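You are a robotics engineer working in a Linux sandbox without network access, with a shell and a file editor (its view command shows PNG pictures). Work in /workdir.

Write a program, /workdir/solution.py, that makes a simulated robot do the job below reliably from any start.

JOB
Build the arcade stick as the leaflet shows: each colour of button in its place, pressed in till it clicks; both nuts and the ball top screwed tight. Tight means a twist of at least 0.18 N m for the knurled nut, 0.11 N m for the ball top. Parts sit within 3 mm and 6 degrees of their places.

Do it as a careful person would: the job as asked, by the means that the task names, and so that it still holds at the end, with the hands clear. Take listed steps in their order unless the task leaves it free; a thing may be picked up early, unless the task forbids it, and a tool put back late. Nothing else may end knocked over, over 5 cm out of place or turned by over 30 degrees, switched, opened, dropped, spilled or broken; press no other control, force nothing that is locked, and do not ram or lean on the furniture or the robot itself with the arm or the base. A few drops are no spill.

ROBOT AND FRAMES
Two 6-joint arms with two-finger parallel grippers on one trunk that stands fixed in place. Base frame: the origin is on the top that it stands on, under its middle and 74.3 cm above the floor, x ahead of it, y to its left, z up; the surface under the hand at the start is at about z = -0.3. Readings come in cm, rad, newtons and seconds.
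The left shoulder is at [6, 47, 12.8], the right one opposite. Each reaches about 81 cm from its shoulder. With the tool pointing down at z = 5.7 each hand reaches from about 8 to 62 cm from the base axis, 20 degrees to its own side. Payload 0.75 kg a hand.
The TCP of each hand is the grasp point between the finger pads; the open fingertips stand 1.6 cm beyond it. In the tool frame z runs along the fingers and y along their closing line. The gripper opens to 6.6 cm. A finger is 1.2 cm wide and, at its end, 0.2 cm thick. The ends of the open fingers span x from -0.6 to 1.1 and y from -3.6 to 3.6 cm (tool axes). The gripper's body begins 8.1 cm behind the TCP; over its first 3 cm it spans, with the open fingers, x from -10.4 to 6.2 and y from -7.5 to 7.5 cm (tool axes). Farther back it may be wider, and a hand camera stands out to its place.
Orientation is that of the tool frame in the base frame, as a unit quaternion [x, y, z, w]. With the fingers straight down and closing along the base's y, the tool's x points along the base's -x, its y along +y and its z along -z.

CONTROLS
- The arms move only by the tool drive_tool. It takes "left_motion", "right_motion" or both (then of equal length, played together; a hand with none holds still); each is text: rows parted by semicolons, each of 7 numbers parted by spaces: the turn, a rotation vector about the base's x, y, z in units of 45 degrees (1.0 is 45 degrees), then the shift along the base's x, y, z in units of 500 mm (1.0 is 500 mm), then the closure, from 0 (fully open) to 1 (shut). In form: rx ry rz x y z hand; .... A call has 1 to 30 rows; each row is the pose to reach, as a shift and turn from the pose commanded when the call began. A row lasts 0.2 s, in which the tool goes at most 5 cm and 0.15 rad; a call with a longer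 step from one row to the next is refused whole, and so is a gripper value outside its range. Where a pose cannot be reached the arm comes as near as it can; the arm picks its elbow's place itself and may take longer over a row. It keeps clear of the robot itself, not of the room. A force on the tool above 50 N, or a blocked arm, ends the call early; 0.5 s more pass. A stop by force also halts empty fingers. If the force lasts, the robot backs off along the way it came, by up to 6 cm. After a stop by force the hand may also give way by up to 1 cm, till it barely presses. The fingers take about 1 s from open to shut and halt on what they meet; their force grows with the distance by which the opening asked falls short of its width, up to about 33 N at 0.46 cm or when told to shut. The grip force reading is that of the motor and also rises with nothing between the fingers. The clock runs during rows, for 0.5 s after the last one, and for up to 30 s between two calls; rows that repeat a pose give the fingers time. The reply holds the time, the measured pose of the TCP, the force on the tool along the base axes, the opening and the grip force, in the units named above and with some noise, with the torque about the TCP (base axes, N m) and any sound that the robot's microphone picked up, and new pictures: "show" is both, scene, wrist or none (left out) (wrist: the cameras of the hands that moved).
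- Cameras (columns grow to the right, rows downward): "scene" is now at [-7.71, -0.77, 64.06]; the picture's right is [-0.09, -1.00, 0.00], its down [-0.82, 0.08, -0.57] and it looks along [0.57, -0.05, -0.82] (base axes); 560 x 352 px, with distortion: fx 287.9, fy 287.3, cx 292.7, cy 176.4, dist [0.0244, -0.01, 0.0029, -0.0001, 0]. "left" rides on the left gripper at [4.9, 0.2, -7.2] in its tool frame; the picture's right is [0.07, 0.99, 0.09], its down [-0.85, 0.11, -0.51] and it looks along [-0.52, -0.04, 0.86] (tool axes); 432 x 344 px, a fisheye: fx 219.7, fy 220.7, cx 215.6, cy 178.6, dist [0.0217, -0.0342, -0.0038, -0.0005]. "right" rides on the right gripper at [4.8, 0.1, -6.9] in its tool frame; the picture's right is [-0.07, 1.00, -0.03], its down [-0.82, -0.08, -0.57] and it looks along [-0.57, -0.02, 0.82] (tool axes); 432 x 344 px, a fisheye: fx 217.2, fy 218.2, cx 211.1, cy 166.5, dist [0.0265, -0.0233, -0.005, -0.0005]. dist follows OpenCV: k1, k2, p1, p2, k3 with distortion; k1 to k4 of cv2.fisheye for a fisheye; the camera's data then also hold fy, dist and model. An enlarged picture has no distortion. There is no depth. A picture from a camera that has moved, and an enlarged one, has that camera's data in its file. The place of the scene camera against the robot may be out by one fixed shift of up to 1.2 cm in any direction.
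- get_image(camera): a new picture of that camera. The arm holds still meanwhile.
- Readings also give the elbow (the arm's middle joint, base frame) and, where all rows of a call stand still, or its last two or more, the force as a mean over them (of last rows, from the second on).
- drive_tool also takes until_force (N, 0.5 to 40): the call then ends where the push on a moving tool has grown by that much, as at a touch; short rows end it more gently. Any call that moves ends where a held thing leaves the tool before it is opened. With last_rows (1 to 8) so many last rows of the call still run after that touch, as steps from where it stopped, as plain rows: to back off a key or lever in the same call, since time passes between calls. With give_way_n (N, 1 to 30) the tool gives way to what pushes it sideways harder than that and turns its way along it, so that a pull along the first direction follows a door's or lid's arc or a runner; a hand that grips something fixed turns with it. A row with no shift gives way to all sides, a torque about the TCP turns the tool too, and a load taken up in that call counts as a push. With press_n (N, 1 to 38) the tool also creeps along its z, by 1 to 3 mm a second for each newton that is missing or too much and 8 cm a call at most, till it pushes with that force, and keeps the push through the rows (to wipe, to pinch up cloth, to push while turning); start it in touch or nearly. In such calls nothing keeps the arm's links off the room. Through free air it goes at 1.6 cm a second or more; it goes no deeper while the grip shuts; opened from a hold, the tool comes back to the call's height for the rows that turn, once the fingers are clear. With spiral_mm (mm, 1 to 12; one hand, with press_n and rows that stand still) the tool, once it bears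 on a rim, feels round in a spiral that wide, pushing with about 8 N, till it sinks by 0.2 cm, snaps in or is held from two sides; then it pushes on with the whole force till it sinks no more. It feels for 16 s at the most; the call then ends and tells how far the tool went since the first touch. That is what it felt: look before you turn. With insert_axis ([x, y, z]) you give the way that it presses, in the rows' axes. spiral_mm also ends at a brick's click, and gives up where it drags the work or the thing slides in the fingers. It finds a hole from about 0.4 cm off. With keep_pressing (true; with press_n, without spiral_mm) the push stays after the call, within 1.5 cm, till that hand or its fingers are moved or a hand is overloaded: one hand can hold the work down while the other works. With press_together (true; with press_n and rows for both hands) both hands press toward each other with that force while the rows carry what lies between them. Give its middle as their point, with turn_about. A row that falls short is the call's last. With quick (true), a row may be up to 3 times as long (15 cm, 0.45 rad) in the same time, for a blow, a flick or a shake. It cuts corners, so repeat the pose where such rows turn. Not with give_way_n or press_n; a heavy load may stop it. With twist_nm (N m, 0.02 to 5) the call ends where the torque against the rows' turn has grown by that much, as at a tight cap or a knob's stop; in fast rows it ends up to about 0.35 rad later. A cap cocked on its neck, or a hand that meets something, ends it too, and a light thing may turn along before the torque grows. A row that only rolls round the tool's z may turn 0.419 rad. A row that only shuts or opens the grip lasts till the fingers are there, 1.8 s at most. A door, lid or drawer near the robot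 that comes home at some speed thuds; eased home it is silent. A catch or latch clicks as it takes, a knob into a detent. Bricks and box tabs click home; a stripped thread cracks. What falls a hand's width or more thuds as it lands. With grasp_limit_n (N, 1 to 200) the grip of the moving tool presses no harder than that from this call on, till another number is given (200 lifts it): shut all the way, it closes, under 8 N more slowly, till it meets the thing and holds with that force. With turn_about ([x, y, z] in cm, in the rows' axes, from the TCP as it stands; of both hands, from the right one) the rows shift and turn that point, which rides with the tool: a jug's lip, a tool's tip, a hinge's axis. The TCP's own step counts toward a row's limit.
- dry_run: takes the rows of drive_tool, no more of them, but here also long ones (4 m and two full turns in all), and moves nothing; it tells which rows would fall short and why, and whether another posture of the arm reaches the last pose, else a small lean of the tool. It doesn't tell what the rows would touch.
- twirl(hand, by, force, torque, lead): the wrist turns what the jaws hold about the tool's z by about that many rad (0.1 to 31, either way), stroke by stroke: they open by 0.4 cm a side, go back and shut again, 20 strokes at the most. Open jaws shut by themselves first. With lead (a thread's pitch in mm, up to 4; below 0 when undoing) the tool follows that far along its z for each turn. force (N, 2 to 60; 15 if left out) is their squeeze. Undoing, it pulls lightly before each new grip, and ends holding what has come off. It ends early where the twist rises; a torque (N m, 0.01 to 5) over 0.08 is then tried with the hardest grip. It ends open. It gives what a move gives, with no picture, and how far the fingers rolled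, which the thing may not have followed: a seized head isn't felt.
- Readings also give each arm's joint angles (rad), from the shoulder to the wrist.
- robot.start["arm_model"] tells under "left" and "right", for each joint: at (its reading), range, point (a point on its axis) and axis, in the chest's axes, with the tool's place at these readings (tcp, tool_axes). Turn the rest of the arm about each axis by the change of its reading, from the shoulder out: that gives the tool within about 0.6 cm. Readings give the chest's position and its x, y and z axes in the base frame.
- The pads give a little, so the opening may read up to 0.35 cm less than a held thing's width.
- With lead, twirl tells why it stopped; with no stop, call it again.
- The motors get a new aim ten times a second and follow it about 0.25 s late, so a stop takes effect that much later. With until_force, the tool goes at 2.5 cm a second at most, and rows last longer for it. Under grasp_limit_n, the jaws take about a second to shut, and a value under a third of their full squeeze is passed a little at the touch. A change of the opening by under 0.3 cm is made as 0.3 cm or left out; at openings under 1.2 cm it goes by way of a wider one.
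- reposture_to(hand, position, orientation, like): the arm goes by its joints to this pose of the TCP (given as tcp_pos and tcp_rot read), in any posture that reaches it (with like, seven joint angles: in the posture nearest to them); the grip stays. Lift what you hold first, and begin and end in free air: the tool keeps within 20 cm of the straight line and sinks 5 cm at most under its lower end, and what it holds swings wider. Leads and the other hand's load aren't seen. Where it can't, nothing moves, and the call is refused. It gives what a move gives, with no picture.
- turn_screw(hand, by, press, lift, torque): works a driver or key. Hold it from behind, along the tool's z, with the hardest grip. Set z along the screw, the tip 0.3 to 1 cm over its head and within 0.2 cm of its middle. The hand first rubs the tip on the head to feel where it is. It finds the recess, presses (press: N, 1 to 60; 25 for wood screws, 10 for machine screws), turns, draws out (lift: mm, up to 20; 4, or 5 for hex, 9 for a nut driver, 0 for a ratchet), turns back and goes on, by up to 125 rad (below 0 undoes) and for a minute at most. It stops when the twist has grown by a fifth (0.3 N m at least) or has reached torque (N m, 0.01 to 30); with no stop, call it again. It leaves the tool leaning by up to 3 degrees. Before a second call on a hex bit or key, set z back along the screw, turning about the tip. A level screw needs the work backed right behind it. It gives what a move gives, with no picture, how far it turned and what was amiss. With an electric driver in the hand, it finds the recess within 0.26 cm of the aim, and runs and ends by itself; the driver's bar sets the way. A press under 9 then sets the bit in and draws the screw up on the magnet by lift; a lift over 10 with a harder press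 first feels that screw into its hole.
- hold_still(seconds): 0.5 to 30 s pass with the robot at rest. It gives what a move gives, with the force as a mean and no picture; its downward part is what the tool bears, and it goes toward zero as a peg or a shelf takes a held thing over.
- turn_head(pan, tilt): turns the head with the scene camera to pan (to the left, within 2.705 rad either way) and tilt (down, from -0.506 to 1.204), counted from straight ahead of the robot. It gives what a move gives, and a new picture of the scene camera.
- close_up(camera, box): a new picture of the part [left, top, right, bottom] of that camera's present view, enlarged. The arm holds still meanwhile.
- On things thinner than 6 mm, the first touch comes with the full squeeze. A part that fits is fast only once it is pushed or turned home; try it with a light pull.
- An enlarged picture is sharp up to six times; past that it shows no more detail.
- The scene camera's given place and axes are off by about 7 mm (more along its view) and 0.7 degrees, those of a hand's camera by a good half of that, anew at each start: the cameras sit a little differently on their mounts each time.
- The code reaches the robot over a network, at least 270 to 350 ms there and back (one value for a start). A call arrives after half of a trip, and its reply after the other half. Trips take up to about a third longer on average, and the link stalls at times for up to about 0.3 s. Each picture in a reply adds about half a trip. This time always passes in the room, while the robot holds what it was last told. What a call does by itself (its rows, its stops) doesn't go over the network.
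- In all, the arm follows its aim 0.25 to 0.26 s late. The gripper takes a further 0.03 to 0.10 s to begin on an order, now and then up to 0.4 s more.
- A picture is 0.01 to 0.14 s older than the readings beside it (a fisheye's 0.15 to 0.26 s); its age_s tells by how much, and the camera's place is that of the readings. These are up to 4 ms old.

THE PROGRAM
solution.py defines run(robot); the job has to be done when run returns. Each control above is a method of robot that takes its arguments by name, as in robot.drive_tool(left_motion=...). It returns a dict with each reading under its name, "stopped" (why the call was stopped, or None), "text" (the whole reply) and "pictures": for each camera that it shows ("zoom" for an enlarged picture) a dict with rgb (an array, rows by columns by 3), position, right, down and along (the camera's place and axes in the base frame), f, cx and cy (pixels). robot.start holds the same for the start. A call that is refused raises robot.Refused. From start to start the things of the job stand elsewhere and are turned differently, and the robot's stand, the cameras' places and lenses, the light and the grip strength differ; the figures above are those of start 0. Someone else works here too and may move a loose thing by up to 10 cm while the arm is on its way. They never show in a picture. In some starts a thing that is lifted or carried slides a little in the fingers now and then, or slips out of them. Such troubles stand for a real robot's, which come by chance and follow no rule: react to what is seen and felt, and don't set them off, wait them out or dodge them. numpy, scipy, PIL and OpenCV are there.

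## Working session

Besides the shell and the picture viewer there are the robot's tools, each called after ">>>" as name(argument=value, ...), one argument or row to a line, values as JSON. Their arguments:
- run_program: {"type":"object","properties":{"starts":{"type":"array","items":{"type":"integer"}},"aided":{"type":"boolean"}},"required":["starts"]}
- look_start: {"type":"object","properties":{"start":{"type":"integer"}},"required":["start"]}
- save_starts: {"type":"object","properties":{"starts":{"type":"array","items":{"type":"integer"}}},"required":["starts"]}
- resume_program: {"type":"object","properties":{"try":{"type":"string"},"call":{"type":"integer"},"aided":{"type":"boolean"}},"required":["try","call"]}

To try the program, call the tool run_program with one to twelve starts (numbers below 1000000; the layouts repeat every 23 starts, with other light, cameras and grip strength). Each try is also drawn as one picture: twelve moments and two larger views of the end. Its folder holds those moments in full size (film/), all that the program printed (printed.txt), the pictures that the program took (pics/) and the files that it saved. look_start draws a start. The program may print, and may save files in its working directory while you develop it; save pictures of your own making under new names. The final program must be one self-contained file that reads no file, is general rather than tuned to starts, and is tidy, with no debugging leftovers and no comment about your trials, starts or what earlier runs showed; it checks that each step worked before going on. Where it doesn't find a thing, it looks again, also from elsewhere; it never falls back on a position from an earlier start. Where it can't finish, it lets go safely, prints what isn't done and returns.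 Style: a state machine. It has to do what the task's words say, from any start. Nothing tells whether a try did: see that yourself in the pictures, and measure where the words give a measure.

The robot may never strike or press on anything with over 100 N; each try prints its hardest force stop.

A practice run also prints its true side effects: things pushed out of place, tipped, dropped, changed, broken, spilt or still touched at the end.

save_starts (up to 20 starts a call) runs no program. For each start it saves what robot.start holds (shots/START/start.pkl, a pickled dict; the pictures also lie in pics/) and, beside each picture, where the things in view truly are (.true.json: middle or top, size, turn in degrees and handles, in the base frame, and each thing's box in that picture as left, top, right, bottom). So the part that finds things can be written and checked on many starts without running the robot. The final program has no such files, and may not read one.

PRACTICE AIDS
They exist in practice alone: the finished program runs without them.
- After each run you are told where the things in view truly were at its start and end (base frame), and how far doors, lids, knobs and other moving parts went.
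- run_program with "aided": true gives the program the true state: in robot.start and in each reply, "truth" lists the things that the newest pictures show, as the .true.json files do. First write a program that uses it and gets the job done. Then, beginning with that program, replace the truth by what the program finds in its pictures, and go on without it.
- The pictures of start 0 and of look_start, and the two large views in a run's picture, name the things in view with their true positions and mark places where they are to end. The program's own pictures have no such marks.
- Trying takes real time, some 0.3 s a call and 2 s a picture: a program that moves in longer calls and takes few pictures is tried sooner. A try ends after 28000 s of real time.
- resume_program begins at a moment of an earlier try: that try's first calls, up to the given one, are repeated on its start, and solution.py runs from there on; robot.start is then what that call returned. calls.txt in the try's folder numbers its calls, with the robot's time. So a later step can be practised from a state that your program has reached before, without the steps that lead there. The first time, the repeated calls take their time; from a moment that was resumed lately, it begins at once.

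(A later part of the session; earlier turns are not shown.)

```bash
cd /workdir && cat src/64_screwing.py src/70_job.py
```

```text
# --------------------------------------------------------------------------
# Screwing a part down
# --------------------------------------------------------------------------

TWIST_MARGIN = 0.11  # the wrist's friction and noise show in the reading
SEAT_STIFFNESS = 0.8  # N m for each radian that a part is turned on after it has met its seat
SURE_TURN, MOST_TURN = 24.0, 60.0  # a part that has run its thread down has been turned by something between these
MOST_STRAIN = 0.5  # a longer turn under load means that the pads slip


class Screwing:
    """Turns a part that stands on its thread down and tight."""

    def __init__(self, bench, arm, step):
        self.bench, self.arm, self.step = bench, arm, step
        self.width = step.kind.width * bench.scale
        self.stroke, self.start, self.lift = plan_turning(bench, arm, step)
        self.wanted = TWISTS[step.kind] + TWIST_MARGIN

    def run(self):
        """Makes strokes till the part resists, and at once resists a new grip too."""
        arm, over = self.arm, shifted(self.start, Z * self.lift)
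        arm.open_to(self.width + 1.6)
        travel(arm, over, self.bench.obstacles())
        known = self.bench.seat(self.step)
        self.bench.sight_case(arm.look(known[:3, 3], 0.72))
        self.start = shifted(self.start, (self.bench.seat(self.step) - known)[:3, 3])
        resists = False
        while self.step.turned < MOST_TURN:
            self.take_hold()
            before = self.step.turned
            resists = self.make_stroke(gently=resists)
            arm.grip(self.width + 1.6)
            if resists and self.step.turned - before < 2 * MOST_STRAIN:
                rise(arm, over[2, 3])
                return
            arm.roll(arm.posture[ROLL] - self.stroke / 2, 0.4)
        raise Setback(f"the {self.step} does not come down on its seat")

    def take_hold(self):
        """Grips the part high enough that the fingertips do not rub on what lies under it."""
        arm = self.arm
        for higher in (0.0, 0.0, 0.1, 0.2):
            goal = shifted(self.start, Z * higher)
            if length((arm.tool - goal)[:3, 3] * [1, 1, 0.7]) > 0.13:
                settle(arm, goal, 0.13, 0.18, tries=4)
            arm.grip(0)
            if abs(arm.opening + 0.15 - self.width) < 0.4 and arm.tool[2, 3] > self.start[2, 3] - 0.22:
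                return
            arm.grip(self.width + 1.6)
        raise Setback(f"the fingers get no hold on the {self.step}")

    def make_stroke(self, gently):
        """Turns in steps that cannot overshoot the wanted twist by much, and tells whether the part resists."""
        done = strain = twist = 0.0
        while done < self.stroke or twist >= self.wanted:
            longest = 0.05 if gently and done < 0.2 else min(self.stroke - done, 0.41)
            angle = max(min((self.wanted + 0.08 - twist) / SEAT_STIFFNESS, longest), 0.04)
            self.arm.roll(angle, 0.21, keep_aim=done > 0)
            done += angle
            self.step.turned += angle
            before, twist = twist, self.arm.twist
            strain = strain + angle if min(before, twist) > self.wanted - 0.08 else 0.0
            if min(before, twist) >= self.wanted or strain > MOST_STRAIN:
                return True
        return False
# --------------------------------------------------------------------------
# The state machine
# --------------------------------------------------------------------------

# Where a hand looks at the case from: back from it, aside, height and roll.
CALIBRATION_VIEWS = ((20, 0, 24, 0), (6, -9, 21, 1.5), (9, 0, 14, 0), (6, 9, 21, -1.5), (14, 0, 31, 0), (27, 0, 16, 0))
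TILES = [np.array([x, y, 0.0]) for y in (-48, -24, 0, 24, 48) for x in (8, 32, 56)]
PANEL_LEVEL = 4.8
MOST_SETBACKS, MOST_PRESSES = 9, 5
# How far over its home a part may seem to stand when it has been let go.
MOST_PROUD = {SMALL_BUTTON: 1.2, LARGE_BUTTON: 1.2, NUT: 1.05, BALL: 1.05}


class State(enum.Enum):
    FIND_CASE = "find_case"
    READ_LEAFLET = "read_leaflet"
    CALIBRATE = "calibrate"
    SURVEY = "survey"
    CHOOSE = "choose"
    SEARCH = "search"
    GRASP = "grasp"
    SET_DOWN = "set_down"
    INSERT = "insert"
    SCREW = "screw"
    CHECK = "check"
    PRESS = "press"
    RESEAT = "reseat"
    FIND_CASE_AGAIN = "find_case_again"
    RECOVER = "recover"
    FINISH = "finish"


class Job:
    """Each state has the method that its value names, which returns the next state."""

    def __init__(self, robot):
        self.link = Link(robot)
        self.arms = [Arm(self.link, side) for side in ("left", "right")]
        self.head = Head(self.link)
        self.bench = self.first_sight = self.leaflet = self.handling = self.failed = None
        self.steps = self.last_seen = None
        self.setbacks = self.searches = self.doubts = self.presses = self.clicks = 0
        self.tight, self.undone = False, []

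    def run(self):
        state = State.FIND_CASE
        while state is not None:
            try:
                state = getattr(self, state.value)()
            except Setback as setback:
                print(f"{state.name}: {setback}")
                self.setbacks += 1
                if state is not State.RECOVER:
                    self.failed = state, setback
                state = State.RECOVER
            if state and self.setbacks > MOST_SETBACKS:
                state = State.FINISH

    def park_all(self, but=None):
        for arm in self.arms:
            if arm is not but:
                park(arm, self.bench.obstacles() if self.bench else [])

    def spot_case(self, level):
        """A picture of the head's camera, the case's fit in it, and the size that goes with this level of its panel."""
        self.park_all()
        guess, scale = guess_case(self.head.turn((0.0, 0.4, -0.4)[self.setbacks % 3], 1.03), level)
        view = self.head.look(carry(guess, CASE_BODY.scaled(1.15 * scale).pieces[0].hull()))
        fit = search_case(view, PANEL.scaled(scale), guess, 2.0)
        if fit.support < 0.4:
            raise Setback("the case is not to be seen")
        return view, fit, scale

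    def find_case(self):
        view, fit, scale = self.spot_case(PANEL_LEVEL)
        seen = inverse(view.pose) @ fit.frame
        self.first_sight = view, pose(seen[:3, 3] / scale, seen)
        farther = (PANEL_LEVEL - view.eye[2]) / (fit.frame[2, 3] - view.eye[2])
        case = upright(view.eye + (fit.frame[:3, 3] - view.eye) * farther, yaw_of(fit.frame))
        self.bench = Bench(self.arms, case, scale * farther)
        return State.READ_LEAFLET

    def read_leaflet(self):
        case = [(self.bench.body, self.bench.case)]
        for pan, tilt in ((0.0, 0.8), (0.55, 0.8), (-0.55, 0.8), (0.0, 0.5)):
            whole = self.head.turn(pan, tilt)
            cover_all(whole, case)
            for outline in blue_patches(whole, 60)[:4]:
                view = self.head.zoom(outline, 1.6)
                cover_all(view, case)
                paints, corners = read_drawing(view) or (None, None)
                if paints is None:
                    continue
                sheet, misfit = locate_sheet(view, corners, self.bench.table)
                if misfit < 5:
                    self.steps, self.leaflet = steps_for(paints), (view, corners)
                    self.bench.fixtures.append(sheet)
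                    return State.CALIBRATE
        raise Setback("the leaflet is not to be seen")

    def calibrate(self):
        calibration = Calibration(self.arms, self.bench.case, self.bench.scale)
        obstacles = self.bench.obstacles() + [(TABLE_TOP, pose(8 * Z))]
        for arm in self.arms:
            self.park_all(but=arm)
            calibration.sight_fingers(arm)
            sightings = 0
            for place in CALIBRATION_VIEWS:
                target = carry(calibration.case, 3 * X)
                tool = viewpoint(arm, target, *place, obstacles)
                if tool is not None:
                    posture = arm.chain.reach(tool)
                    arm.follow(arm.swing(arm.posture, posture) + [posture] * 2)
                    sightings += calibration.sight_case(arm, arm.look(target, 0.6))
            if sightings < 3:
                raise Setback(f"the {arm.side} hand does not see the case")
        if calibration.weed() > 2:
            raise Setback("the case has moved while the hands looked at it")
        view, seen = self.first_sight
        self.head.correct(view, calibration.case @ inverse(pose(seen[:3, 3] * calibration.scale, seen)))
        self.bench = Bench(self.arms, calibration.case, calibration.scale)
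        view, corners = self.leaflet
        self.bench.fixtures.append(locate_sheet(self.head.place(view), corners, self.bench.table)[0])
        return State.SURVEY

    def look_over(self, tiles):
        """Looks at squares of the table with the head, and then closely at what is new in them."""
        bench = self.bench
        self.park_all()
        for tile in tiles:
            view = self.head.look(tile + grid((-16, 19), (-17, 17), (bench.table,), 0)[:, :3])
            for part in bench.find(view, tile + grid((-8, 0, 8), (-8, 0, 8), (0,), 0)[:, :3], 4.5):
                if not bench.knows(part):
                    half = part.shape.radius + 3
                    view = self.head.look(part.middle + grid((-half, half), (-half, half), (-2, 4), 0)[:, :3])
                    bench.note(bench.find(view, [part.spot], 1.5))

    def look_closely(self, spots):
        """Looks with the hands at spots of the table, till the part that is missing turns up."""
        bench = self.bench
        for spot in spots:
            arm = min(self.arms, key=lambda arm: length(spot - arm.foot))
            tool = viewpoint(arm, spot, min(2, length(spot - arm.foot) - 24), 0, 18, 0, bench.obstacles())
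            if tool is None or self.candidates():
                continue
            self.park_all(but=arm)
            arm.open_to(FULL_OPENING)
            travel(arm, tool, bench.obstacles())
            seen = bench.find(arm.look(spot, 0.55), spot + grid((-4, 4), (-4, 4), (0,), 0)[:, :3], 4.5)
            bench.note(seen, outdating=True)

    def spots_by_promise(self):
        """All spots of the table: first those that the head cannot see, or near where the part was lost."""
        bench, eye = self.bench, self.head.whole.eye
        solid = bench.fixtures + [(bench.body, bench.case)]

        def remoteness(spot):
            hidden = clearance((np.linspace(spot, eye, 40), np.zeros(40)), solid) < 3.0
            return (25.0 if self.last_seen is None else length((spot - self.last_seen)[:2])) + 15.0 * (not hidden)

        spots = grid(np.arange(0.0, 61, 10), np.arange(-50.0, 51, 10), (bench.table,), 0)[:, :3]
        return sorted((spot for spot in spots if clearance((spot[None] + 2.5 * Z, np.zeros(1)), solid) > -2), key=remoteness)

    def survey(self):
        self.look_over(TILES)
        self.setbacks = 0
        return State.CHOOSE

    def candidates(self):
        return [part for part in self.bench.loose if self.steps[0].takes(part)]

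    def surplus(self):
        """Parts of which more were seen than the kit has, so that some of them are something else."""
        return [part for part in self.bench.loose if sum(step.takes(part) for step in self.steps)
                < sum((other.kind, other.paint) == (part.kind, part.paint) for other in self.bench.loose)]

    def choose(self):
        if not self.steps:
            return State.FINISH
        bench, step, parts = self.bench, self.steps[0], self.candidates()
        if not parts:
            return State.SEARCH
        parts = sorted(parts, key=lambda part: -part.merit)[:sum(other.takes(parts[0]) for other in self.steps)]
        plan = cheapest(plan_fitting(bench, self.arms, part, step) for part in parts)
        if plan is None or plan.cost > 3 * RELAY_COST:
            plan = cheapest([plan, *(plan_relay(bench, self.arms, part, step) for part in parts)])
        if plan is None:
            self.lose(parts[0], parts[0].spot)
            raise Setback(f"no hand can bring the {step} to its place")
        self.handling = Handling(bench, plan)
        return State.GRASP

    def lose(self, part, near):
        """Gives up what was known about a part's place."""
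        self.bench.loose = [other for other in self.bench.loose if other is not part]
        self.last_seen, self.searches = near * [1, 1, 0], 0

    def search(self):
        """Looks for the part that is missing, each time in another way."""
        self.searches += 1
        if self.searches == 1:
            self.look_over([] if self.last_seen is None else [self.last_seen])
        elif self.searches == 2:
            self.look_closely([part.spot for part in self.surplus()] + self.spots_by_promise()[:8])
        elif self.searches == 3:
            self.look_over(TILES)
        elif self.searches == 4:
            self.look_closely(self.spots_by_promise()[8:])
        else:
            print(f"The {self.steps[0]} is not to be found.")
            return State.FINISH
        return State.CHOOSE

    def grasp(self):
        handling = self.handling
        self.park_all(but=handling.arm)
        self.last_seen, self.searches = handling.part.spot * [1, 1, 0], 0
        if not handling.approach():
            raise Setback(f"the {self.steps[0]} is not where it was")
        handling.take(self.bench.table)
        return State.INSERT if handling.step else State.SET_DOWN

    def set_down(self):
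        self.handling.set_down()
        return State.CHOOSE

    def insert(self):
        self.handling.insert()
        self.bench.fitted.append(self.steps[0])
        self.handling.leave_seat()
        return State.CHECK

    def check(self):
        """Makes sure that the part is in its seat, and that it has clicked or is tight if it has to."""
        handling, step = self.handling, self.steps[0]
        if step.kind in BUTTONS and self.link.clicks > self.clicks:
            return self.step_done()
        frame = handling.sight_seated()
        proud = math.inf if frame is None else step_between(self.bench.seat(step), frame)[2]
        if proud > self.most_proud():
            return self.doubt(frame)
        if step.kind in BUTTONS:
            return State.PRESS
        return State.SCREW if step.kind in TWISTS and not self.tight else self.step_done()

    def most_proud(self):
        """How far over its home the part may seem to stand."""
        if self.tight and self.steps[0].turned < SURE_TURN:
            return 0.25
        return 0.6 if self.presses > 1 else MOST_PROUD.get(self.steps[0].kind, 0.3)

    def doubt(self, frame):
        """Looks from other sides at a part that does not seem to be in its seat, before that is believed."""
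        handling, step = self.handling, self.steps[0]
        self.doubts += 1
        if self.doubts % 3:
            handling.look_from(1.2 * (-1) ** self.doubts)
            return State.CHECK
        if self.tight:
            self.tight = False
            raise Setback(f"the {step} binds before it is down")
        if frame is not None:
            handling.part.frame = handling.plan.source = frame
            return State.RESEAT
        self.bench.fitted.remove(step)
        self.lose(handling.part, self.bench.seat(step)[:3, 3])
        raise Setback(f"the {step} is not in its seat")

    def press(self):
        self.presses += 1
        self.handling.press()
        if self.link.clicks > self.clicks:
            return self.step_done()
        if self.presses < MOST_PRESSES:
            raise Setback(f"the {self.steps[0]} did not click")
        self.undone.append(f"{self.steps[0]} (in its place, but it did not click)")
        return self.step_done()

    def screw(self):
        screwing = max((Screwing(self.bench, arm, self.steps[0]) for arm in (self.handling.arm, *self.arms)),
                       key=lambda screwing: screwing.stroke)
        if not screwing.stroke:
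            raise Setback(f"no hand can turn the {self.steps[0]}")
        self.park_all(but=screwing.arm)
        self.handling.arm = screwing.arm
        screwing.run()
        self.tight = True
        return State.CHECK

    def reseat(self):
        """Takes up again a part that has stuck on its way in."""
        self.setbacks += 1
        self.bench.fitted.remove(self.steps[0])
        self.bench.loose.append(self.handling.part)
        self.handling.hover()
        self.handling.take(self.bench.case[2, 3] + lowest_floor(self.steps[0]) * self.bench.scale)
        return State.INSERT

    def step_done(self):
        self.steps.pop(0)
        self.setbacks = self.searches = self.doubts = self.presses = 0
        self.clicks, self.tight, self.last_seen = self.link.clicks, False, None
        return State.CHOOSE

    def recover(self):
        """Gets the hand clear after a setback, and decides where to take the work up again."""
        handling, (state, setback) = self.handling, self.failed
        if state in (State.FIND_CASE, State.READ_LEAFLET, State.CALIBRATE):
            return State.FIND_CASE
        if state in (State.SURVEY, State.CHOOSE, State.SEARCH, State.FIND_CASE_AGAIN):
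            return state
        arm = handling.arm
        if handling.holding:
            rise(arm, handling.free_height())
        else:
            if handling.grip is not None:
                self.lose(handling.part, arm.tool[:3, 3])
            if state is State.GRASP:
                arm.bad_stances.append(handling.plan.source @ handling.plan.hold)
            handling.let_go(arm.tool[2, 3] + 3.0)
        return State.FIND_CASE_AGAIN if isinstance(setback, CaseLost) else self.resume()

    def resume(self):
        handling = self.handling
        if handling.holding:
            return State.INSERT if handling.step and handling.tries < len(PROBES) else State.SET_DOWN
        if self.steps[0] in self.bench.fitted:
            handling.look_from(0.0)
            return State.CHECK
        return State.CHOOSE if handling.part in self.bench.loose else State.SEARCH

    def find_case_again(self):
        """Finds the case with the head after the hand has lost sight of it."""
        bench = self.bench
        view, fit, _ = self.spot_case(bench.case[2, 3])
        bench.case = upright(view.on_level(view.project(fit.frame[:3, 3]), bench.case[2, 3]), yaw_of(fit.frame))
        return self.resume()

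    def finish(self):
        try:
            if self.handling and self.handling.holding:
                rise(self.handling.arm, self.handling.free_height())
                self.handling.set_down()
            elif self.handling:
                self.handling.let_go(self.handling.arm.tool[2, 3])
            self.park_all()
        except Setback as setback:
            print(f"The hands stay where they are: {setback}")
        if self.steps is None:
            print("Not done: the whole build.")
        elif self.undone or self.steps:
            print("Not done:", ", ".join(map(str, self.undone + self.steps)))
        else:
            print("The arcade stick is built.")


def run(robot):
    Job(robot).run()
```

```bash
cd /workdir && cat src/26_kit.py src/24_fitting.py src/50_bench.py; cat exp/trace.py; cat exp/dev.py; cat exp/ed.py
```

```text
# --------------------------------------------------------------------------
# The kit at its nominal size; the case's frame lies in the middle of its panel
# --------------------------------------------------------------------------

UPPER_ROW = [(-1.8, 0.8), (2.8, 2.0), (7.4, 2.0), (12.0, 1.2)]
SMALL_HOLES = [(7.4, 6.9), (12.0, 6.9)]
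LARGE_HOLES = UPPER_ROW + [(x, y - 4.7) for x, y in UPPER_ROW]
WELL = (-10.0, -0.8)
STUDS = [(-10.0, 4.4), (-10.0, -6.0)]
CASE_HEIGHT = 5.2
STUD_HEIGHT = 1.8

PANEL = Shape(Prism((16.0, 9.5), 0, 0, corner=0.6, solid=False),
              Prism(2.59, 0, 0, corner=0.02, at=WELL, solid=False),
              Prism((5.0, 1.1), 0, 0, corner=0.02, at=(-0.5, 7.1), solid=False),
              *(Prism(1.57, 0, 0, at=at, solid=False, stripe=True) for at in SMALL_HOLES),
              *(Prism(1.87, 0, 0, at=at, solid=False, stripe=True) for at in LARGE_HOLES))
CASE_BODY = Shape(Prism((16.0, 9.5), -CASE_HEIGHT, 0, corner=0.6))
CASE_OPENINGS = Shape(Prism(2.59, -1, 0, corner=0.02, at=WELL),
                      *(Prism(1.5, -1, 0, at=at) for at in SMALL_HOLES),
                      *(Prism(1.8, -1, 0, at=at) for at in LARGE_HOLES))


@dataclass(frozen=True, eq=False)
class Kind:
    """A sort of part. Its frame lies in the middle of its foot."""

    name: str
    shape: Shape
    paints: tuple
    width: float  # between the fingers that hold it
    tips: float  # height of their tips over its foot
    period: float = 0.0  # the turn after which it looks the same; 0 if it is round
    skews: tuple = (0.0,)  # turns against the part at which the fingers can take it

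    def facing_like(self, frame, model):
        """Of the poses in which a part looks as in this one, the one that is turned most like the model."""
        yaw = yaw_of(inverse(frame) @ model)
        return nudged(frame, (0, 0, 0, 0, 0, yaw - wrap(yaw, self.period) if self.period else yaw))


def button_shape(body):
    return Shape(Prism(body, 0.1, 2.0), Prism(body + 0.27, 2.0, 2.38), Prism(body - 0.15, 2.38, 2.95))


SMALL_BUTTON = Kind("small button", button_shape(1.12), ("orange", "blue"), 2.8, 1.3)
LARGE_BUTTON = Kind("large button", button_shape(1.42), ("red", "yellow", "green", "plain"), 3.4, 1.3)
STICK = Kind("joystick unit",
             Shape(Prism(2.54, 0, 2.48, corner=0.32), Prism(0.45, 2.48, 7.3), Prism(0.29, 7.3, 8.28)),
             ("plain",), 5.05, 1.3, math.pi / 2)
GATE = Kind("square gate", Shape(Prism(2.5, 0.03, 0.77, corner=0.32), Prism(0.75, 0, 0.78, corner=0.02, solid=False)),
            ("yellow",), 5.0, 0.3, math.pi / 2)
PLATE = Kind("mounting plate",
             Shape(Prism((2.89, 6.68), 0.04, 0.46, corner=0.62), Prism(0.79, 0, 0.47, solid=False),
                   *(Prism(0.37, 0, 0.47, at=(0, y), solid=False) for y in (5.2, -5.2))),
             ("plain",), 5.8, -0.3, math.pi, (math.pi / 2,))
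NUT = Kind("knurled nut", Shape(Prism(1.22, 0.4, 1.35), Prism(0.33, 0, 1.39, solid=False)), ("plain",), 2.45, 0.3)
WASHER = Kind("dust washer", Shape(Prism(1.89, 0, 0.3), Prism(0.5, 0, 0.3, solid=False)), ("red",), 3.75, -0.3)
SLEEVE = Kind("shaft sleeve", Shape(Prism(0.74, 0, 3.0), Prism(0.49, 0, 3.0, solid=False)), ("black",), 1.48, 1.0)
BALL = Kind("ball top", Shape(Sphere(1.72, 1.55)), ("red",), 3.44, 0.6)
BUTTONS = (SMALL_BUTTON, LARGE_BUTTON)
KINDS = (*BUTTONS, STICK, GATE, PLATE, NUT, WASHER, SLEEVE, BALL)

# The twists that count as tight, in N m.
TWISTS = {NUT: 0.18, BALL: 0.11}

# Heights over the table at which a part's foot may lie: two parts come on a wooden rest.
LEVELS = {PLATE: (1.6, 0.0), WASHER: (1.4, 0.0)}

WELL_DEPTH = 3.4
SHAFT_TOP, SHAFT_SHOULDER = 8.3 - WELL_DEPTH, 7.3 - WELL_DEPTH


@dataclass(eq=False)
class Step:
    """A part's place in the case. Heights are those of its foot over the panel."""

    kind: Kind
    paint: str
    place: tuple
    entry: float  # from here on the way leads straight down
    ledges: tuple  # here it can catch on the way
    home: float
    turned: float = 0.0  # how far the part has been screwed on

    def takes(self, part):
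        return (part.kind, part.paint) == (self.kind, self.paint)

    def __str__(self):
        paint = self.paint.replace("plain", "white") + " " if self.kind in BUTTONS else ""
        return f"{paint}{self.kind.name}"


def steps_for(paints):
    """The leaflet's steps in their order, given the paints of its ten buttons."""
    kinds = [SMALL_BUTTON] * len(SMALL_HOLES) + [LARGE_BUTTON] * len(LARGE_HOLES)
    return [*(Step(*button, 0.0, (0.0,), -2.0) for button in zip(kinds, paints, SMALL_HOLES + LARGE_HOLES)),
            Step(STICK, "plain", WELL, 0.0, (0.0,), -WELL_DEPTH),
            Step(GATE, "yellow", WELL, SHAFT_TOP, (0.0,), -0.85),
            Step(PLATE, "plain", WELL, SHAFT_TOP, (STUD_HEIGHT,), 0.0),
            *(Step(NUT, "plain", stud, STUD_HEIGHT, (STUD_HEIGHT,), 0.5) for stud in STUDS),
            Step(WASHER, "red", WELL, SHAFT_TOP, (SHAFT_TOP, SHAFT_SHOULDER), 0.5),
            Step(SLEEVE, "black", WELL, SHAFT_TOP, (SHAFT_TOP, SHAFT_SHOULDER), 0.8),
            Step(BALL, "red", WELL, SHAFT_TOP, (SHAFT_TOP,), SHAFT_SHOULDER)]
# --------------------------------------------------------------------------
# Fitting a shape's edges to a picture
# --------------------------------------------------------------------------

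WARMTH = np.array([0.6, 0.4, -0.7], np.float32)
PROFILE_STEP = 0.5


@dataclass
class Fit:
    """A fitted pose, the share of its edges that the picture bears out, and its weight."""

    frame: np.ndarray
    support: float
    count: int
    information: np.ndarray


def outline_in(view, shape, frame):
    """The edge points that the picture shows: places, pixels, normals and stripe marks."""
    to_camera = inverse(view.pose) @ frame
    points, along, stripe = shape.edges(inverse(to_camera)[:3, 3])
    pixels = view.project_local(carry(to_camera, points))
    tangents = unit(view.project_local(carry(to_camera, points + 0.01 * along)) - pixels)
    return points, pixels, tangents[:, ::-1] * [1, -1], stripe


def edge_offsets(view, pixels, normals, stripe, reach, pixels_per_cm):
    """How far along each normal the picture's edge lies, and how clear it is (0 to 1)."""
    offsets = np.arange(-reach - 6, reach + 6.01, PROFILE_STEP)
    grid = pixels[:, None] + normals[:, None] * offsets[None, :, None]
    sideways = (normals[:, ::-1] * [1, -1])[:, None] * min(1.5, 0.07 * pixels_per_cm)
    profile = (view.sample(grid - sideways) + view.sample(grid) + view.sample(grid + sideways)) / 3
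    slope = ndimage.gaussian_filter1d(profile, 0.8 / PROFILE_STEP, axis=1, order=1) / PROFILE_STEP
    strength = np.linalg.norm(slope, axis=2)
    if stripe.any():
        width = np.clip(0.08 * pixels_per_cm, 0.9, 3.0) / PROFILE_STEP
        warm = profile[stripe] @ WARMTH
        strength[stripe] = (ndimage.gaussian_filter1d(warm, width, axis=1)
                            - ndimage.gaussian_filter1d(warm, 1.8 * width, axis=1))
    before, here, after = strength[:, :-2], strength[:, 1:-1], strength[:, 2:]
    offsets = offsets[1:-1]
    peak = (here > before) & (here >= after) & (here > view.grain) & (np.abs(offsets) <= reach)
    merit = np.where(peak, np.sqrt(np.abs(here)) * np.exp(-(offsets / reach) ** 2), 0.0)
    rows, best = np.arange(len(pixels)), merit.argmax(1)
    a, b, c = before[rows, best], here[rows, best], after[rows, best]
    fine = np.clip(0.5 * (a - c) / np.minimum(a - 2 * b + c, -1e-6), -1, 1)
    floor = ndimage.minimum_filter1d(here, int(8 / PROFILE_STEP) + 1, axis=1)[rows, best]
    clarity = np.clip((b - floor) / (1.2 * view.grain) - 0.5, 0, 1) * peak[rows, best]
    return offsets[best] + PROFILE_STEP * fine, clarity


def refine(view, shape, frame, spread, prior=None, reaches=(5, 4, 3, 2, 2)):
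    """Draws the shape onto the picture's edges; spread is the doubt about the prior pose."""
    prior = frame if prior is None else prior
    stiffness = np.diag(1 / np.asarray(spread, float) ** 2)
    for reach in reaches:
        points, pixels, normals, stripe = outline_in(view, shape, frame)
        shown = view.shows(pixels)
        if shown.sum() < 12:
            return Fit(frame, 0.0, 0, np.zeros((6, 6)))
        points, pixels, normals = points[shown], pixels[shown], normals[shown]
        scale = view.pixels_per_cm(carry(frame, points.mean(0)))
        miss, clarity = edge_offsets(view, pixels, normals, stripe[shown], reach, scale)
        moved = [view.project(carry(nudged(frame, step), points)) for step in 1e-4 * np.eye(6)]
        jacobian = ((np.array(moved) - pixels) * normals).sum(2).T / 1e-4
        away, step = step_between(prior, frame), np.zeros(6)
        for width in (0.6, 0.4, 0.3):
            weight = 2 * clarity / (1 + ((miss - jacobian @ step) / (width * reach)) ** 2) ** 2
            information = jacobian.T @ (jacobian * weight[:, None])
            step = np.linalg.solve(information + stiffness, jacobian.T @ (weight * miss) - stiffness @ away)
        frame = nudged(frame, step)
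    tolerance = max(0.9, 0.035 * scale)
    borne = clarity * (np.abs(miss - jacobian @ step) < tolerance)
    return Fit(frame, float(borne.mean()), int(borne.sum()), information)


def likely_poses(view, shape, frame, reach, keep, anywhere=False):
    """Where, slid on its foot by up to a reach, the shape best fits an enlarged picture: merits and poses."""
    points, pixels, normals, stripe = outline_in(view, shape, frame)
    shown = np.flatnonzero(view.shows(pixels) | anywhere)
    if len(shown) < 12:
        return []
    shown = shown[::len(shown) // 160 + 1]
    scale = view.pixels_per_cm(carry(frame, points[shown].mean(0)))
    stride = 1 if reach * scale < 12 else 2 if reach * scale < 36 else 3
    count = int(reach * scale / stride) + 1
    steps = np.arange(-count, count + 1) * stride / scale
    shifts = np.stack(np.meshgrid(steps, steps, 0.0), -1).reshape(-1, 3)
    to_camera = inverse(view.pose) @ frame
    x, y, depth = (carry(to_camera, points[shown]).T[:, None].astype(np.float32, order="C")
                   + (to_camera[:3, :3] @ shifts.T)[..., None].astype(np.float32))
    gain = np.float32(view.focal[0]) / np.maximum(depth, 0.05)
    columns = np.clip(x * gain + float(view.centre[0] + 0.5), 0, view.width - 1).astype(int)
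    rows = np.clip(y * gain + float(view.centre[1] + 0.5), 0, view.height - 1).astype(int)
    slant = np.arctan2(normals[shown, 1], normals[shown, 0])
    layers = np.where(stripe[shown], EDGE_LAYERS, np.rint(slant / math.pi * EDGE_LAYERS) % EDGE_LAYERS)
    merit = view.edge_maps(stride)[layers.astype(int), rows, columns].mean(1).reshape(len(steps), -1)
    peaks = np.flatnonzero(merit == ndimage.maximum_filter(merit, 5))
    peaks = peaks[np.argsort(-merit.flat[peaks])[:keep]]
    return [(float(merit.flat[i]), frame @ pose(shifts[i])) for i in peaks]


def track(view, shape, frame, spread, reach):
    """Finds the shape near where it is expected."""
    starts = [frame] + [start for _, start in likely_poses(view, shape, frame, reach, 2)]
    return max((refine(view, shape, start, spread, frame) for start in starts), key=lambda fit: fit.support)
# --------------------------------------------------------------------------
# What is known about the things on the table
# --------------------------------------------------------------------------

TABLE_TOP = Shape(Prism(200.0, -5.0, 0.0))


class CaseLost(Setback):
    """A hand's camera does not show the case where it was."""


class Bench:
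    """The case, the leaflet and the parts, as they were last seen."""

    def __init__(self, arms, case, scale):
        self.case, self.scale = case, scale
        self.table = case[2, 3] - CASE_HEIGHT * scale
        self.panel, self.body = PANEL.scaled(scale), CASE_BODY.scaled(scale)
        self.studs = Shape(*(Prism(0.3, 0, STUD_HEIGHT, at=stud) for stud in STUDS)).scaled(scale)
        self.shapes = {kind: kind.shape.scaled(scale) for kind in KINDS}
        self.fixtures = TRUNK + [(ARM_BASE, pose(arm.foot)) for arm in arms]
        self.loose = []
        self.fitted = []

    def seat(self, step, height=None):
        """The pose of a step's part when it is home, or at another height over the panel."""
        return self.case @ pose(np.r_[step.place, step.home if height is None else height] * self.scale)

    def fitted_parts(self, except_at=None):
        return [(self.shapes[step.kind], self.seat(step)) for step in self.fitted if step.place != except_at]

    def obstacles(self, part=None, step=None):
        """All that is in a hand's way, but for the part that it takes and the seat that it fills."""
        things = [(other.shape, other.frame) for other in self.loose if other is not part]
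        things += self.fixtures + [(TABLE_TOP, pose(Z * (self.table - 1.5)))]
        if step is None:
            return things + self.fitted_parts() + [(self.body, self.case), (self.studs, self.case)]
        return things + self.fitted_parts(step.place) + [(self.body, shifted(self.case, -1.5 * Z))]

    def find(self, view, spots, reach):
        """The loose parts that a picture shows near some spots."""
        cover_all(view, self.fixtures + self.fitted_parts() + [(self.studs, self.case)])
        view.cover(carry(self.case, self.body.pieces[0].ring(0)))
        spots = np.c_[np.array(spots)[:, :2], np.full(len(spots), self.table)]
        parts = find_parts(view, self.shapes, self.table, self.scale, spots, reach)
        solid = self.fixtures + [(self.body, self.case)]
        return distinct(part for part in parts
                        if clearance((part.middle[None], np.array([part.shape.core])), solid) > -0.8)

    def knows(self, part):
        return any((known.kind, known.paint) == (part.kind, part.paint) and length(known.spot - part.spot) < 1.0
                   for known in self.loose)

    def note(self, parts, outdating=False):
        """Adds parts that were seen. Those from a better view outdate what was known at their spots."""
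        better = [part for part in parts if outdating and part.merit > 0.65]
        kept = [old for old in self.loose if all(length((old.spot - new.spot)[:2]) > 2 for new in better)]
        self.loose = distinct(kept + [part for part in parts if part.merit > 0.45])

    def sight_part(self, view, part, frame):
        """A loose part as a picture shows it near a pose, or None."""
        cover_all(view, self.fixtures)
        view.cover(carry(self.case, self.body.pieces[0].ring(0)))
        paints, fit = paint_map(view), track(view, part.shape, frame, lying_doubt(part.kind, 1.5, 0.3), 2.0)
        seen = [judge(view, paints, part.kind, part.shape, fit.frame)]
        if seen[0].merit < 0.75:
            seen += find_parts(view, {part.kind: part.shape}, self.table, self.scale, [frame[:3, 3]], 2.5)
        return max((other for other in seen if other.merit > 0.5 and other.paint == part.paint),
                   key=lambda other: other.merit, default=None)

    def landmarks(self):
        """The panel, with the studs, and with the shaft and the plate once they are in."""
        pieces = [*self.panel.pieces, *self.studs.pieces]
        for step in self.fitted:
            if step.kind in (STICK, PLATE):
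                foot = np.r_[step.place, step.home] * self.scale
                pieces += [piece.moved(foot) for piece in self.shapes[step.kind].solids if piece.top + foot[2] > 0]
        return Shape(*pieces)

    def sight_case(self, view, covers=()):
        """Brings the case's pose in line with a picture of a hand's camera."""
        clear, landmarks = view.clear.copy(), self.landmarks()
        cover_all(view, [(self.shapes[step.kind], self.seat(step)) for step in self.fitted
                         if step.kind not in (STICK, GATE, PLATE)] + list(covers))
        fit = track(view, landmarks, self.case, (0.5, 0.5, 0.3, 0.005, 0.005, 0.02), 0.8)
        if fit.support < 0.55:
            fit = search_case(view, landmarks, self.case, 4.0)
        if fit.support < 0.5 or fit.count < 20:
            raise CaseLost("the case is not where it was")
        self.case = refine(view, self.panel, fit.frame, (0.07, 0.07, 0.02, 0.001, 0.001, 0.008), reaches=(4, 3, 2)).frame
        view.clear = clear
        return fit


def cover_all(view, things):
    for shape, frame in things:
        for piece in shape.solids:
            view.cover(carry(frame, piece.hull()))
# ---- development tracing of the state machine
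import traceback
MM=np.array([10,10,10,57,57,57])
def fmt(v): return '['+' '.join('%.1f'%x for x in v)+']'
def wrapm(cls,name,fn):
    old=getattr(cls,name); setattr(cls,name,lambda self,*a,**k: fn(old,self,*a,**k))
JOB=[None]; TRUTH={}
def _state(name):
    def f(old,self):
        JOB[0]=self; LINK[0]=self.link; TAG[0]=name
        try: r=old(self)
        except Setback as e: log('SETBACK',name,e); raise
        b=self.bench
        if name in('survey','search'):
            log(name,len(b.loose),'; '.join('%s-%s %d (%d,%d)'%(p.kind.name[:4],p.paint[:3],100*p.merit,*p.spot[:2]) for p in b.loose))
        if name=='calibrate':
            log('calibrated scale %.3f table %.2f'%(b.scale,b.table),[s.paint[:3] for s in self.steps[:10]]); rec('cal',fix=np.eye(4),case=b.case,scale=b.scale)
            if 'PICK' in globals(): self.steps=[self.steps[i] for i in PICK]
        if name=='choose' and r is State.GRASP:
            p=self.handling.plan; log('STEP',self.steps[0],p.arm.side,'cost %.1f lean %.2f'%(p.cost,math.asin(-p.hold[2,0])),'' if p.step else 'RELAY','r %.0f %.0f'%tuple(length((f[:3,3]-p.arm.chain.shoulder)[:2]) for f in(p.source,p.target)))
        if name=='choose': snapshot(self)
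        return r
    return f
def snapshot(j):
    b=j.bench
    rec('snap',case=b.case,scale=b.scale,table=b.table,sheet=(b.fixtures[-1][0].pieces[0].half[0]/22,b.fixtures[-1][1]),loose=[(p.kind.name,p.paint,p.frame,p.merit) for p in b.loose],
        steps=[(s.kind.name,s.paint,s.place) for s in j.steps],fitted=[(s.kind.name,s.paint,s.place) for s in b.fitted],head=(j.head.shift,j.head.twist),
        arms=[(a.offsets,a.mount_error,a.slack,a.closure) for a in j.arms])
for _s in State: wrapm(Job,_s.value,_state(_s.value))
def _sp(old,self,view,part,frame):
    r=old(self,view,part,frame); log('  hover',r and '%.2f %s'%(r.merit,fmt(step_between(frame,r.frame)*MM))); rec('fit',what='hover',name=part.kind.name,frame=r.frame if r else frame); return r
wrapm(Bench,'sight_part',_sp)
def _sh(old,self,view,**k):
    g=self.grip; r=old(self,view,**k); log('  held %.2f'%r.support,fmt(step_between(g,self.grip)*MM),'open %.2f/%.2f'%(self.arm.opening,self.width)); rec('fit',what='held',name=self.kind.name,frame=r.frame); return r
wrapm(Handling,'sight_held',_sh)
def _sc(old,self,view,*a,**k):
    c=self.case; r=old(self,view,*a,**k); log('  case %.2f %d'%(r.support,r.count),fmt(step_between(c,self.case)*MM)); rec('fit',what='case',name='case',frame=r.frame); return r
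wrapm(Bench,'sight_case',_sc)
def true_offset(h):
    T=h.arm.link.readings.get('truth') or []; c=[t for t in T if 'case' in t['name']]
    if not c or not h.step: return ''
    seat=h.seat(0)[:3,3]; me=[t for t in T if t['name'][-4:]==h.kind.name[-4:] or t['name'][:5]==h.kind.name[:5]]
    me=[t for t in me if length((t['centre']-seat)[:2])<2.5]
    return ' '.join('TRUE %s z %s tilt %s'%(fmt((np.array(t['centre'])-c[0]['centre']-(seat-h.bench.case[:3,3]))[:2]*10),t.get('foot_top_z'),t.get('tilt')) for t in me)
def off():
    h=JOB[0].handling
    if h is None or h.grip is None or h.step is None: return ''
    m,z=h.offset(); return 'miss %s z %.2f'%(fmt(m*[10,10,57]),z)
def _si(old,self): r=old(self); log('  sight',off(),true_offset(self)); return r
wrapm(Handling,'sight',_si)
def _sk(old,self,point,miss,dip,sway=0.0,touching=True): r=old(self,point,miss,dip,sway,touching); log('    %s %.0f'%('sink' if touching else 'trim',dip*1e3)+(' sway %.1f'%(sway*10) if sway else ''),off(),'F %.0f'%self.force[2]); return r
wrapm(Arm,'sink',_sk)
def _pu(old,self,point,force):
    t=self.tool; c=self.link.clicks; r=old(self,point,force); log('    push',force,fmt(self.force),fmt((self.tool-t)[:3,3]*10),'CLICK'*(self.link.clicks-c)); return r
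wrapm(Arm,'push',_pu)
def _ro(old,self,by,step,**k):
    q=self.joints; h=JOB[0].handling; st=''
    try: old(self,by,step,**k)
    except Stopped: st='STOP'; raise
    finally: log('    roll %.2f got %.3f'%(by,(q-self.joints)[5]),st,'M %.2f'%self.twist,'lead %.0f'%(-1e3*self.slack[5]),'at',fmt(((carry(self.tool,1.6*Z)-h.seat(0)[:3,3]))*10),'w %.2f g %.0f'%(self.opening,self._read('grip_force')))
wrapm(Arm,'roll',_ro)
def _ck(old,self): r=old(self); log('  CHECK',r if r is None else '%.2f'%step_between(self.bench.seat(self.step),r)[2],'panel z %.2f'%self.bench.case[2,3],true_offset(self)); return r
wrapm(Handling,'sight_seated',_ck)
def _co(old,self): log('misfit %.1f'%np.abs(self._misfits(self.values)).max()); return old(self)
wrapm(Calibration,'weed',_co)
def _am(old,self,l): old(self,l); log('  amends',fmt(self.amends*10))
wrapm(Handling,'amend',_am)
def _ls(old,self): log('  release',off()); return old(self)
wrapm(Handling,'leave_seat',_ls)
_settle=settle
def settle(arm,goal,*a,**k):
    n=NCALL[0]; r=_settle(arm,goal,*a,**k); log('    settle',NCALL[0]-n,fmt((arm.tool-goal)[:3,3]*10)); return r
def run(robot):
    rec('start0',start=dict(robot.start))
    try: Job(robot).run()
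    except Exception: log('CRASH',traceback.format_exc()[-600:]); print('CRASH')
    log('real time %.0f'%(time.time()-_T0))
# ---- development logging (appended only in test builds)
import pickle, time
np.set_printoptions(precision=2, suppress=True, linewidth=200)
_LOG=open('log.txt','w'); _REC=open('rec.pkl','wb'); _T0=time.time(); TAG=['']; NCALL=[0]; LINK=[None]
def log(*a):
    print('%4d %6.1f'%(NCALL[0],LINK[0].readings['time_s'] if LINK[0] else 0),*a,file=_LOG); _LOG.flush()
def rec(kind,**k):
    pickle.dump(dict(kind=kind,n=NCALL[0],tag=TAG[0],**k),_REC); _REC.flush()
_call=Link.call
def _logged_call(self,control,**arguments):
    LINK[0]=self
    r=_call(self,control,**arguments); NCALL[0]+=1
    extra=[l for l in r['text'].split('\n') if l and not l.startswith(('left_','right_','chest','head','time_s','left joints','right joints')) and 'f, cx' not in l and not l.startswith('stops so far')]
    if extra: log('  >>',control,extra)
    rec('call',control=control,args={k:v for k,v in arguments.items() if 'motion' not in k},pics={c:{k:v for k,v in p.items() if k!='rgb'} for c,p in r['pictures'].items()},
        truth=r.get('truth') if r['pictures'] else None,st={k:v for k,v in self.readings.items() if k.startswith(('left_','right_','time'))})
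    return r
Link.call=_logged_call
_follow=Arm.follow
def _logged_follow(self,path,*a,**o):
    q0=self.posture; s0=self.slack.copy(); r=_follow(self,path,*a,**o)
    rec('move',side=self.side,q0=q0,s0=s0,path=np.array(path),q1=self.posture,s1=self.slack.copy(),goal=self.chain.forward(path[-1]),got=self.tool)
    return r
Arm.follow=_logged_follow
_place=Arm.place
def _logged_place(self,view):
    v=_place(self,view); rec('view',side=self.side,pose=v.pose,tool=self.tool,opening=self.opening); return v
Arm.place=_logged_place

_hplace=Head.place
def _logged_hplace(self,view):
    v=_hplace(self,view); rec('sview',pose=v.pose); return v
Head.place=_logged_hplace
def rep(p,old,new):
    p='/workdir/'+p; s=open(p).read(); assert s.count(old)==1,(p,old,s.count(old)); open(p,'w').write(s.replace(old,new))
def span(p,a,b,new):
    p='/workdir/'+p; s=open(p).read(); i=s.index(a); j=s.index(b,i+1) if b else len(s); open(p,'w').write(s[:i]+new+s[j:])
```

```bash
cd /workdir; cat exp/S.py; cat exp/L.sh; cat exp/pick.py
```

```text
"""S.py runprefix: one-line-per-problem summary"""
import sys,glob,re
for d in sorted(glob.glob('/workdir/runs/%s_*'%sys.argv[1]),key=lambda d:int(d.split('start')[1])):
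    L=open(d+'/log.txt').read().split('\n'); out=[]; step=''; chk=[]
    for l in L:
        m=re.match(r' *(\d+) +([\d.]+) +(.*)',l)
        if not m: continue
        n,t,x=m.groups()
        if x.startswith('STEP'):
            step=re.sub(r' cost.*lean','',x[5:]).replace(' button','').replace('  ',' '); chk.append('-')
            if 'RELAY' in x: out.append(n+' RELAY')
        elif x.startswith('CHECK'): v=x.split()[1]; chk[-1]='N' if v=='None' else '%.0f'%(float(v)*10+.001)
        elif x.startswith(('SETBACK','CRASH')): out.append('%s [%s] %s'%(n,step,x[8:90]))
        elif x.startswith('>>') and not re.search(r"torque grew|dry_run|\['heard: (snap|click)[^']*'\]|close_up|turn_head",x): out.append(n+' '+x[14:110])
    print(d.split('/')[-1],'calls',n,'t',t,'chk',' '.join(chk).replace('-0','0'))
    for o in out[:int(sys.argv[2]) if len(sys.argv)>2 else 6]: print('    ',o)
#!/bin/bash
# L.sh run from to [exclude]: compact log between call numbers
sed -E 's/^ *([0-9]+) +[0-9.]+ +/\1 /; s/-0\.0([] ])/0\1/g; s/([[ ])0\.0([] ])/\10\2/g' /workdir/runs/$1/log.txt | awk -v a=$2 -v b=$3 '$1>=a && $1<=b' | grep -Ev "${4:-XXXX}" | cut -c1-${W:-200}
PICK=[10,12,13,14,15,16,17]
```

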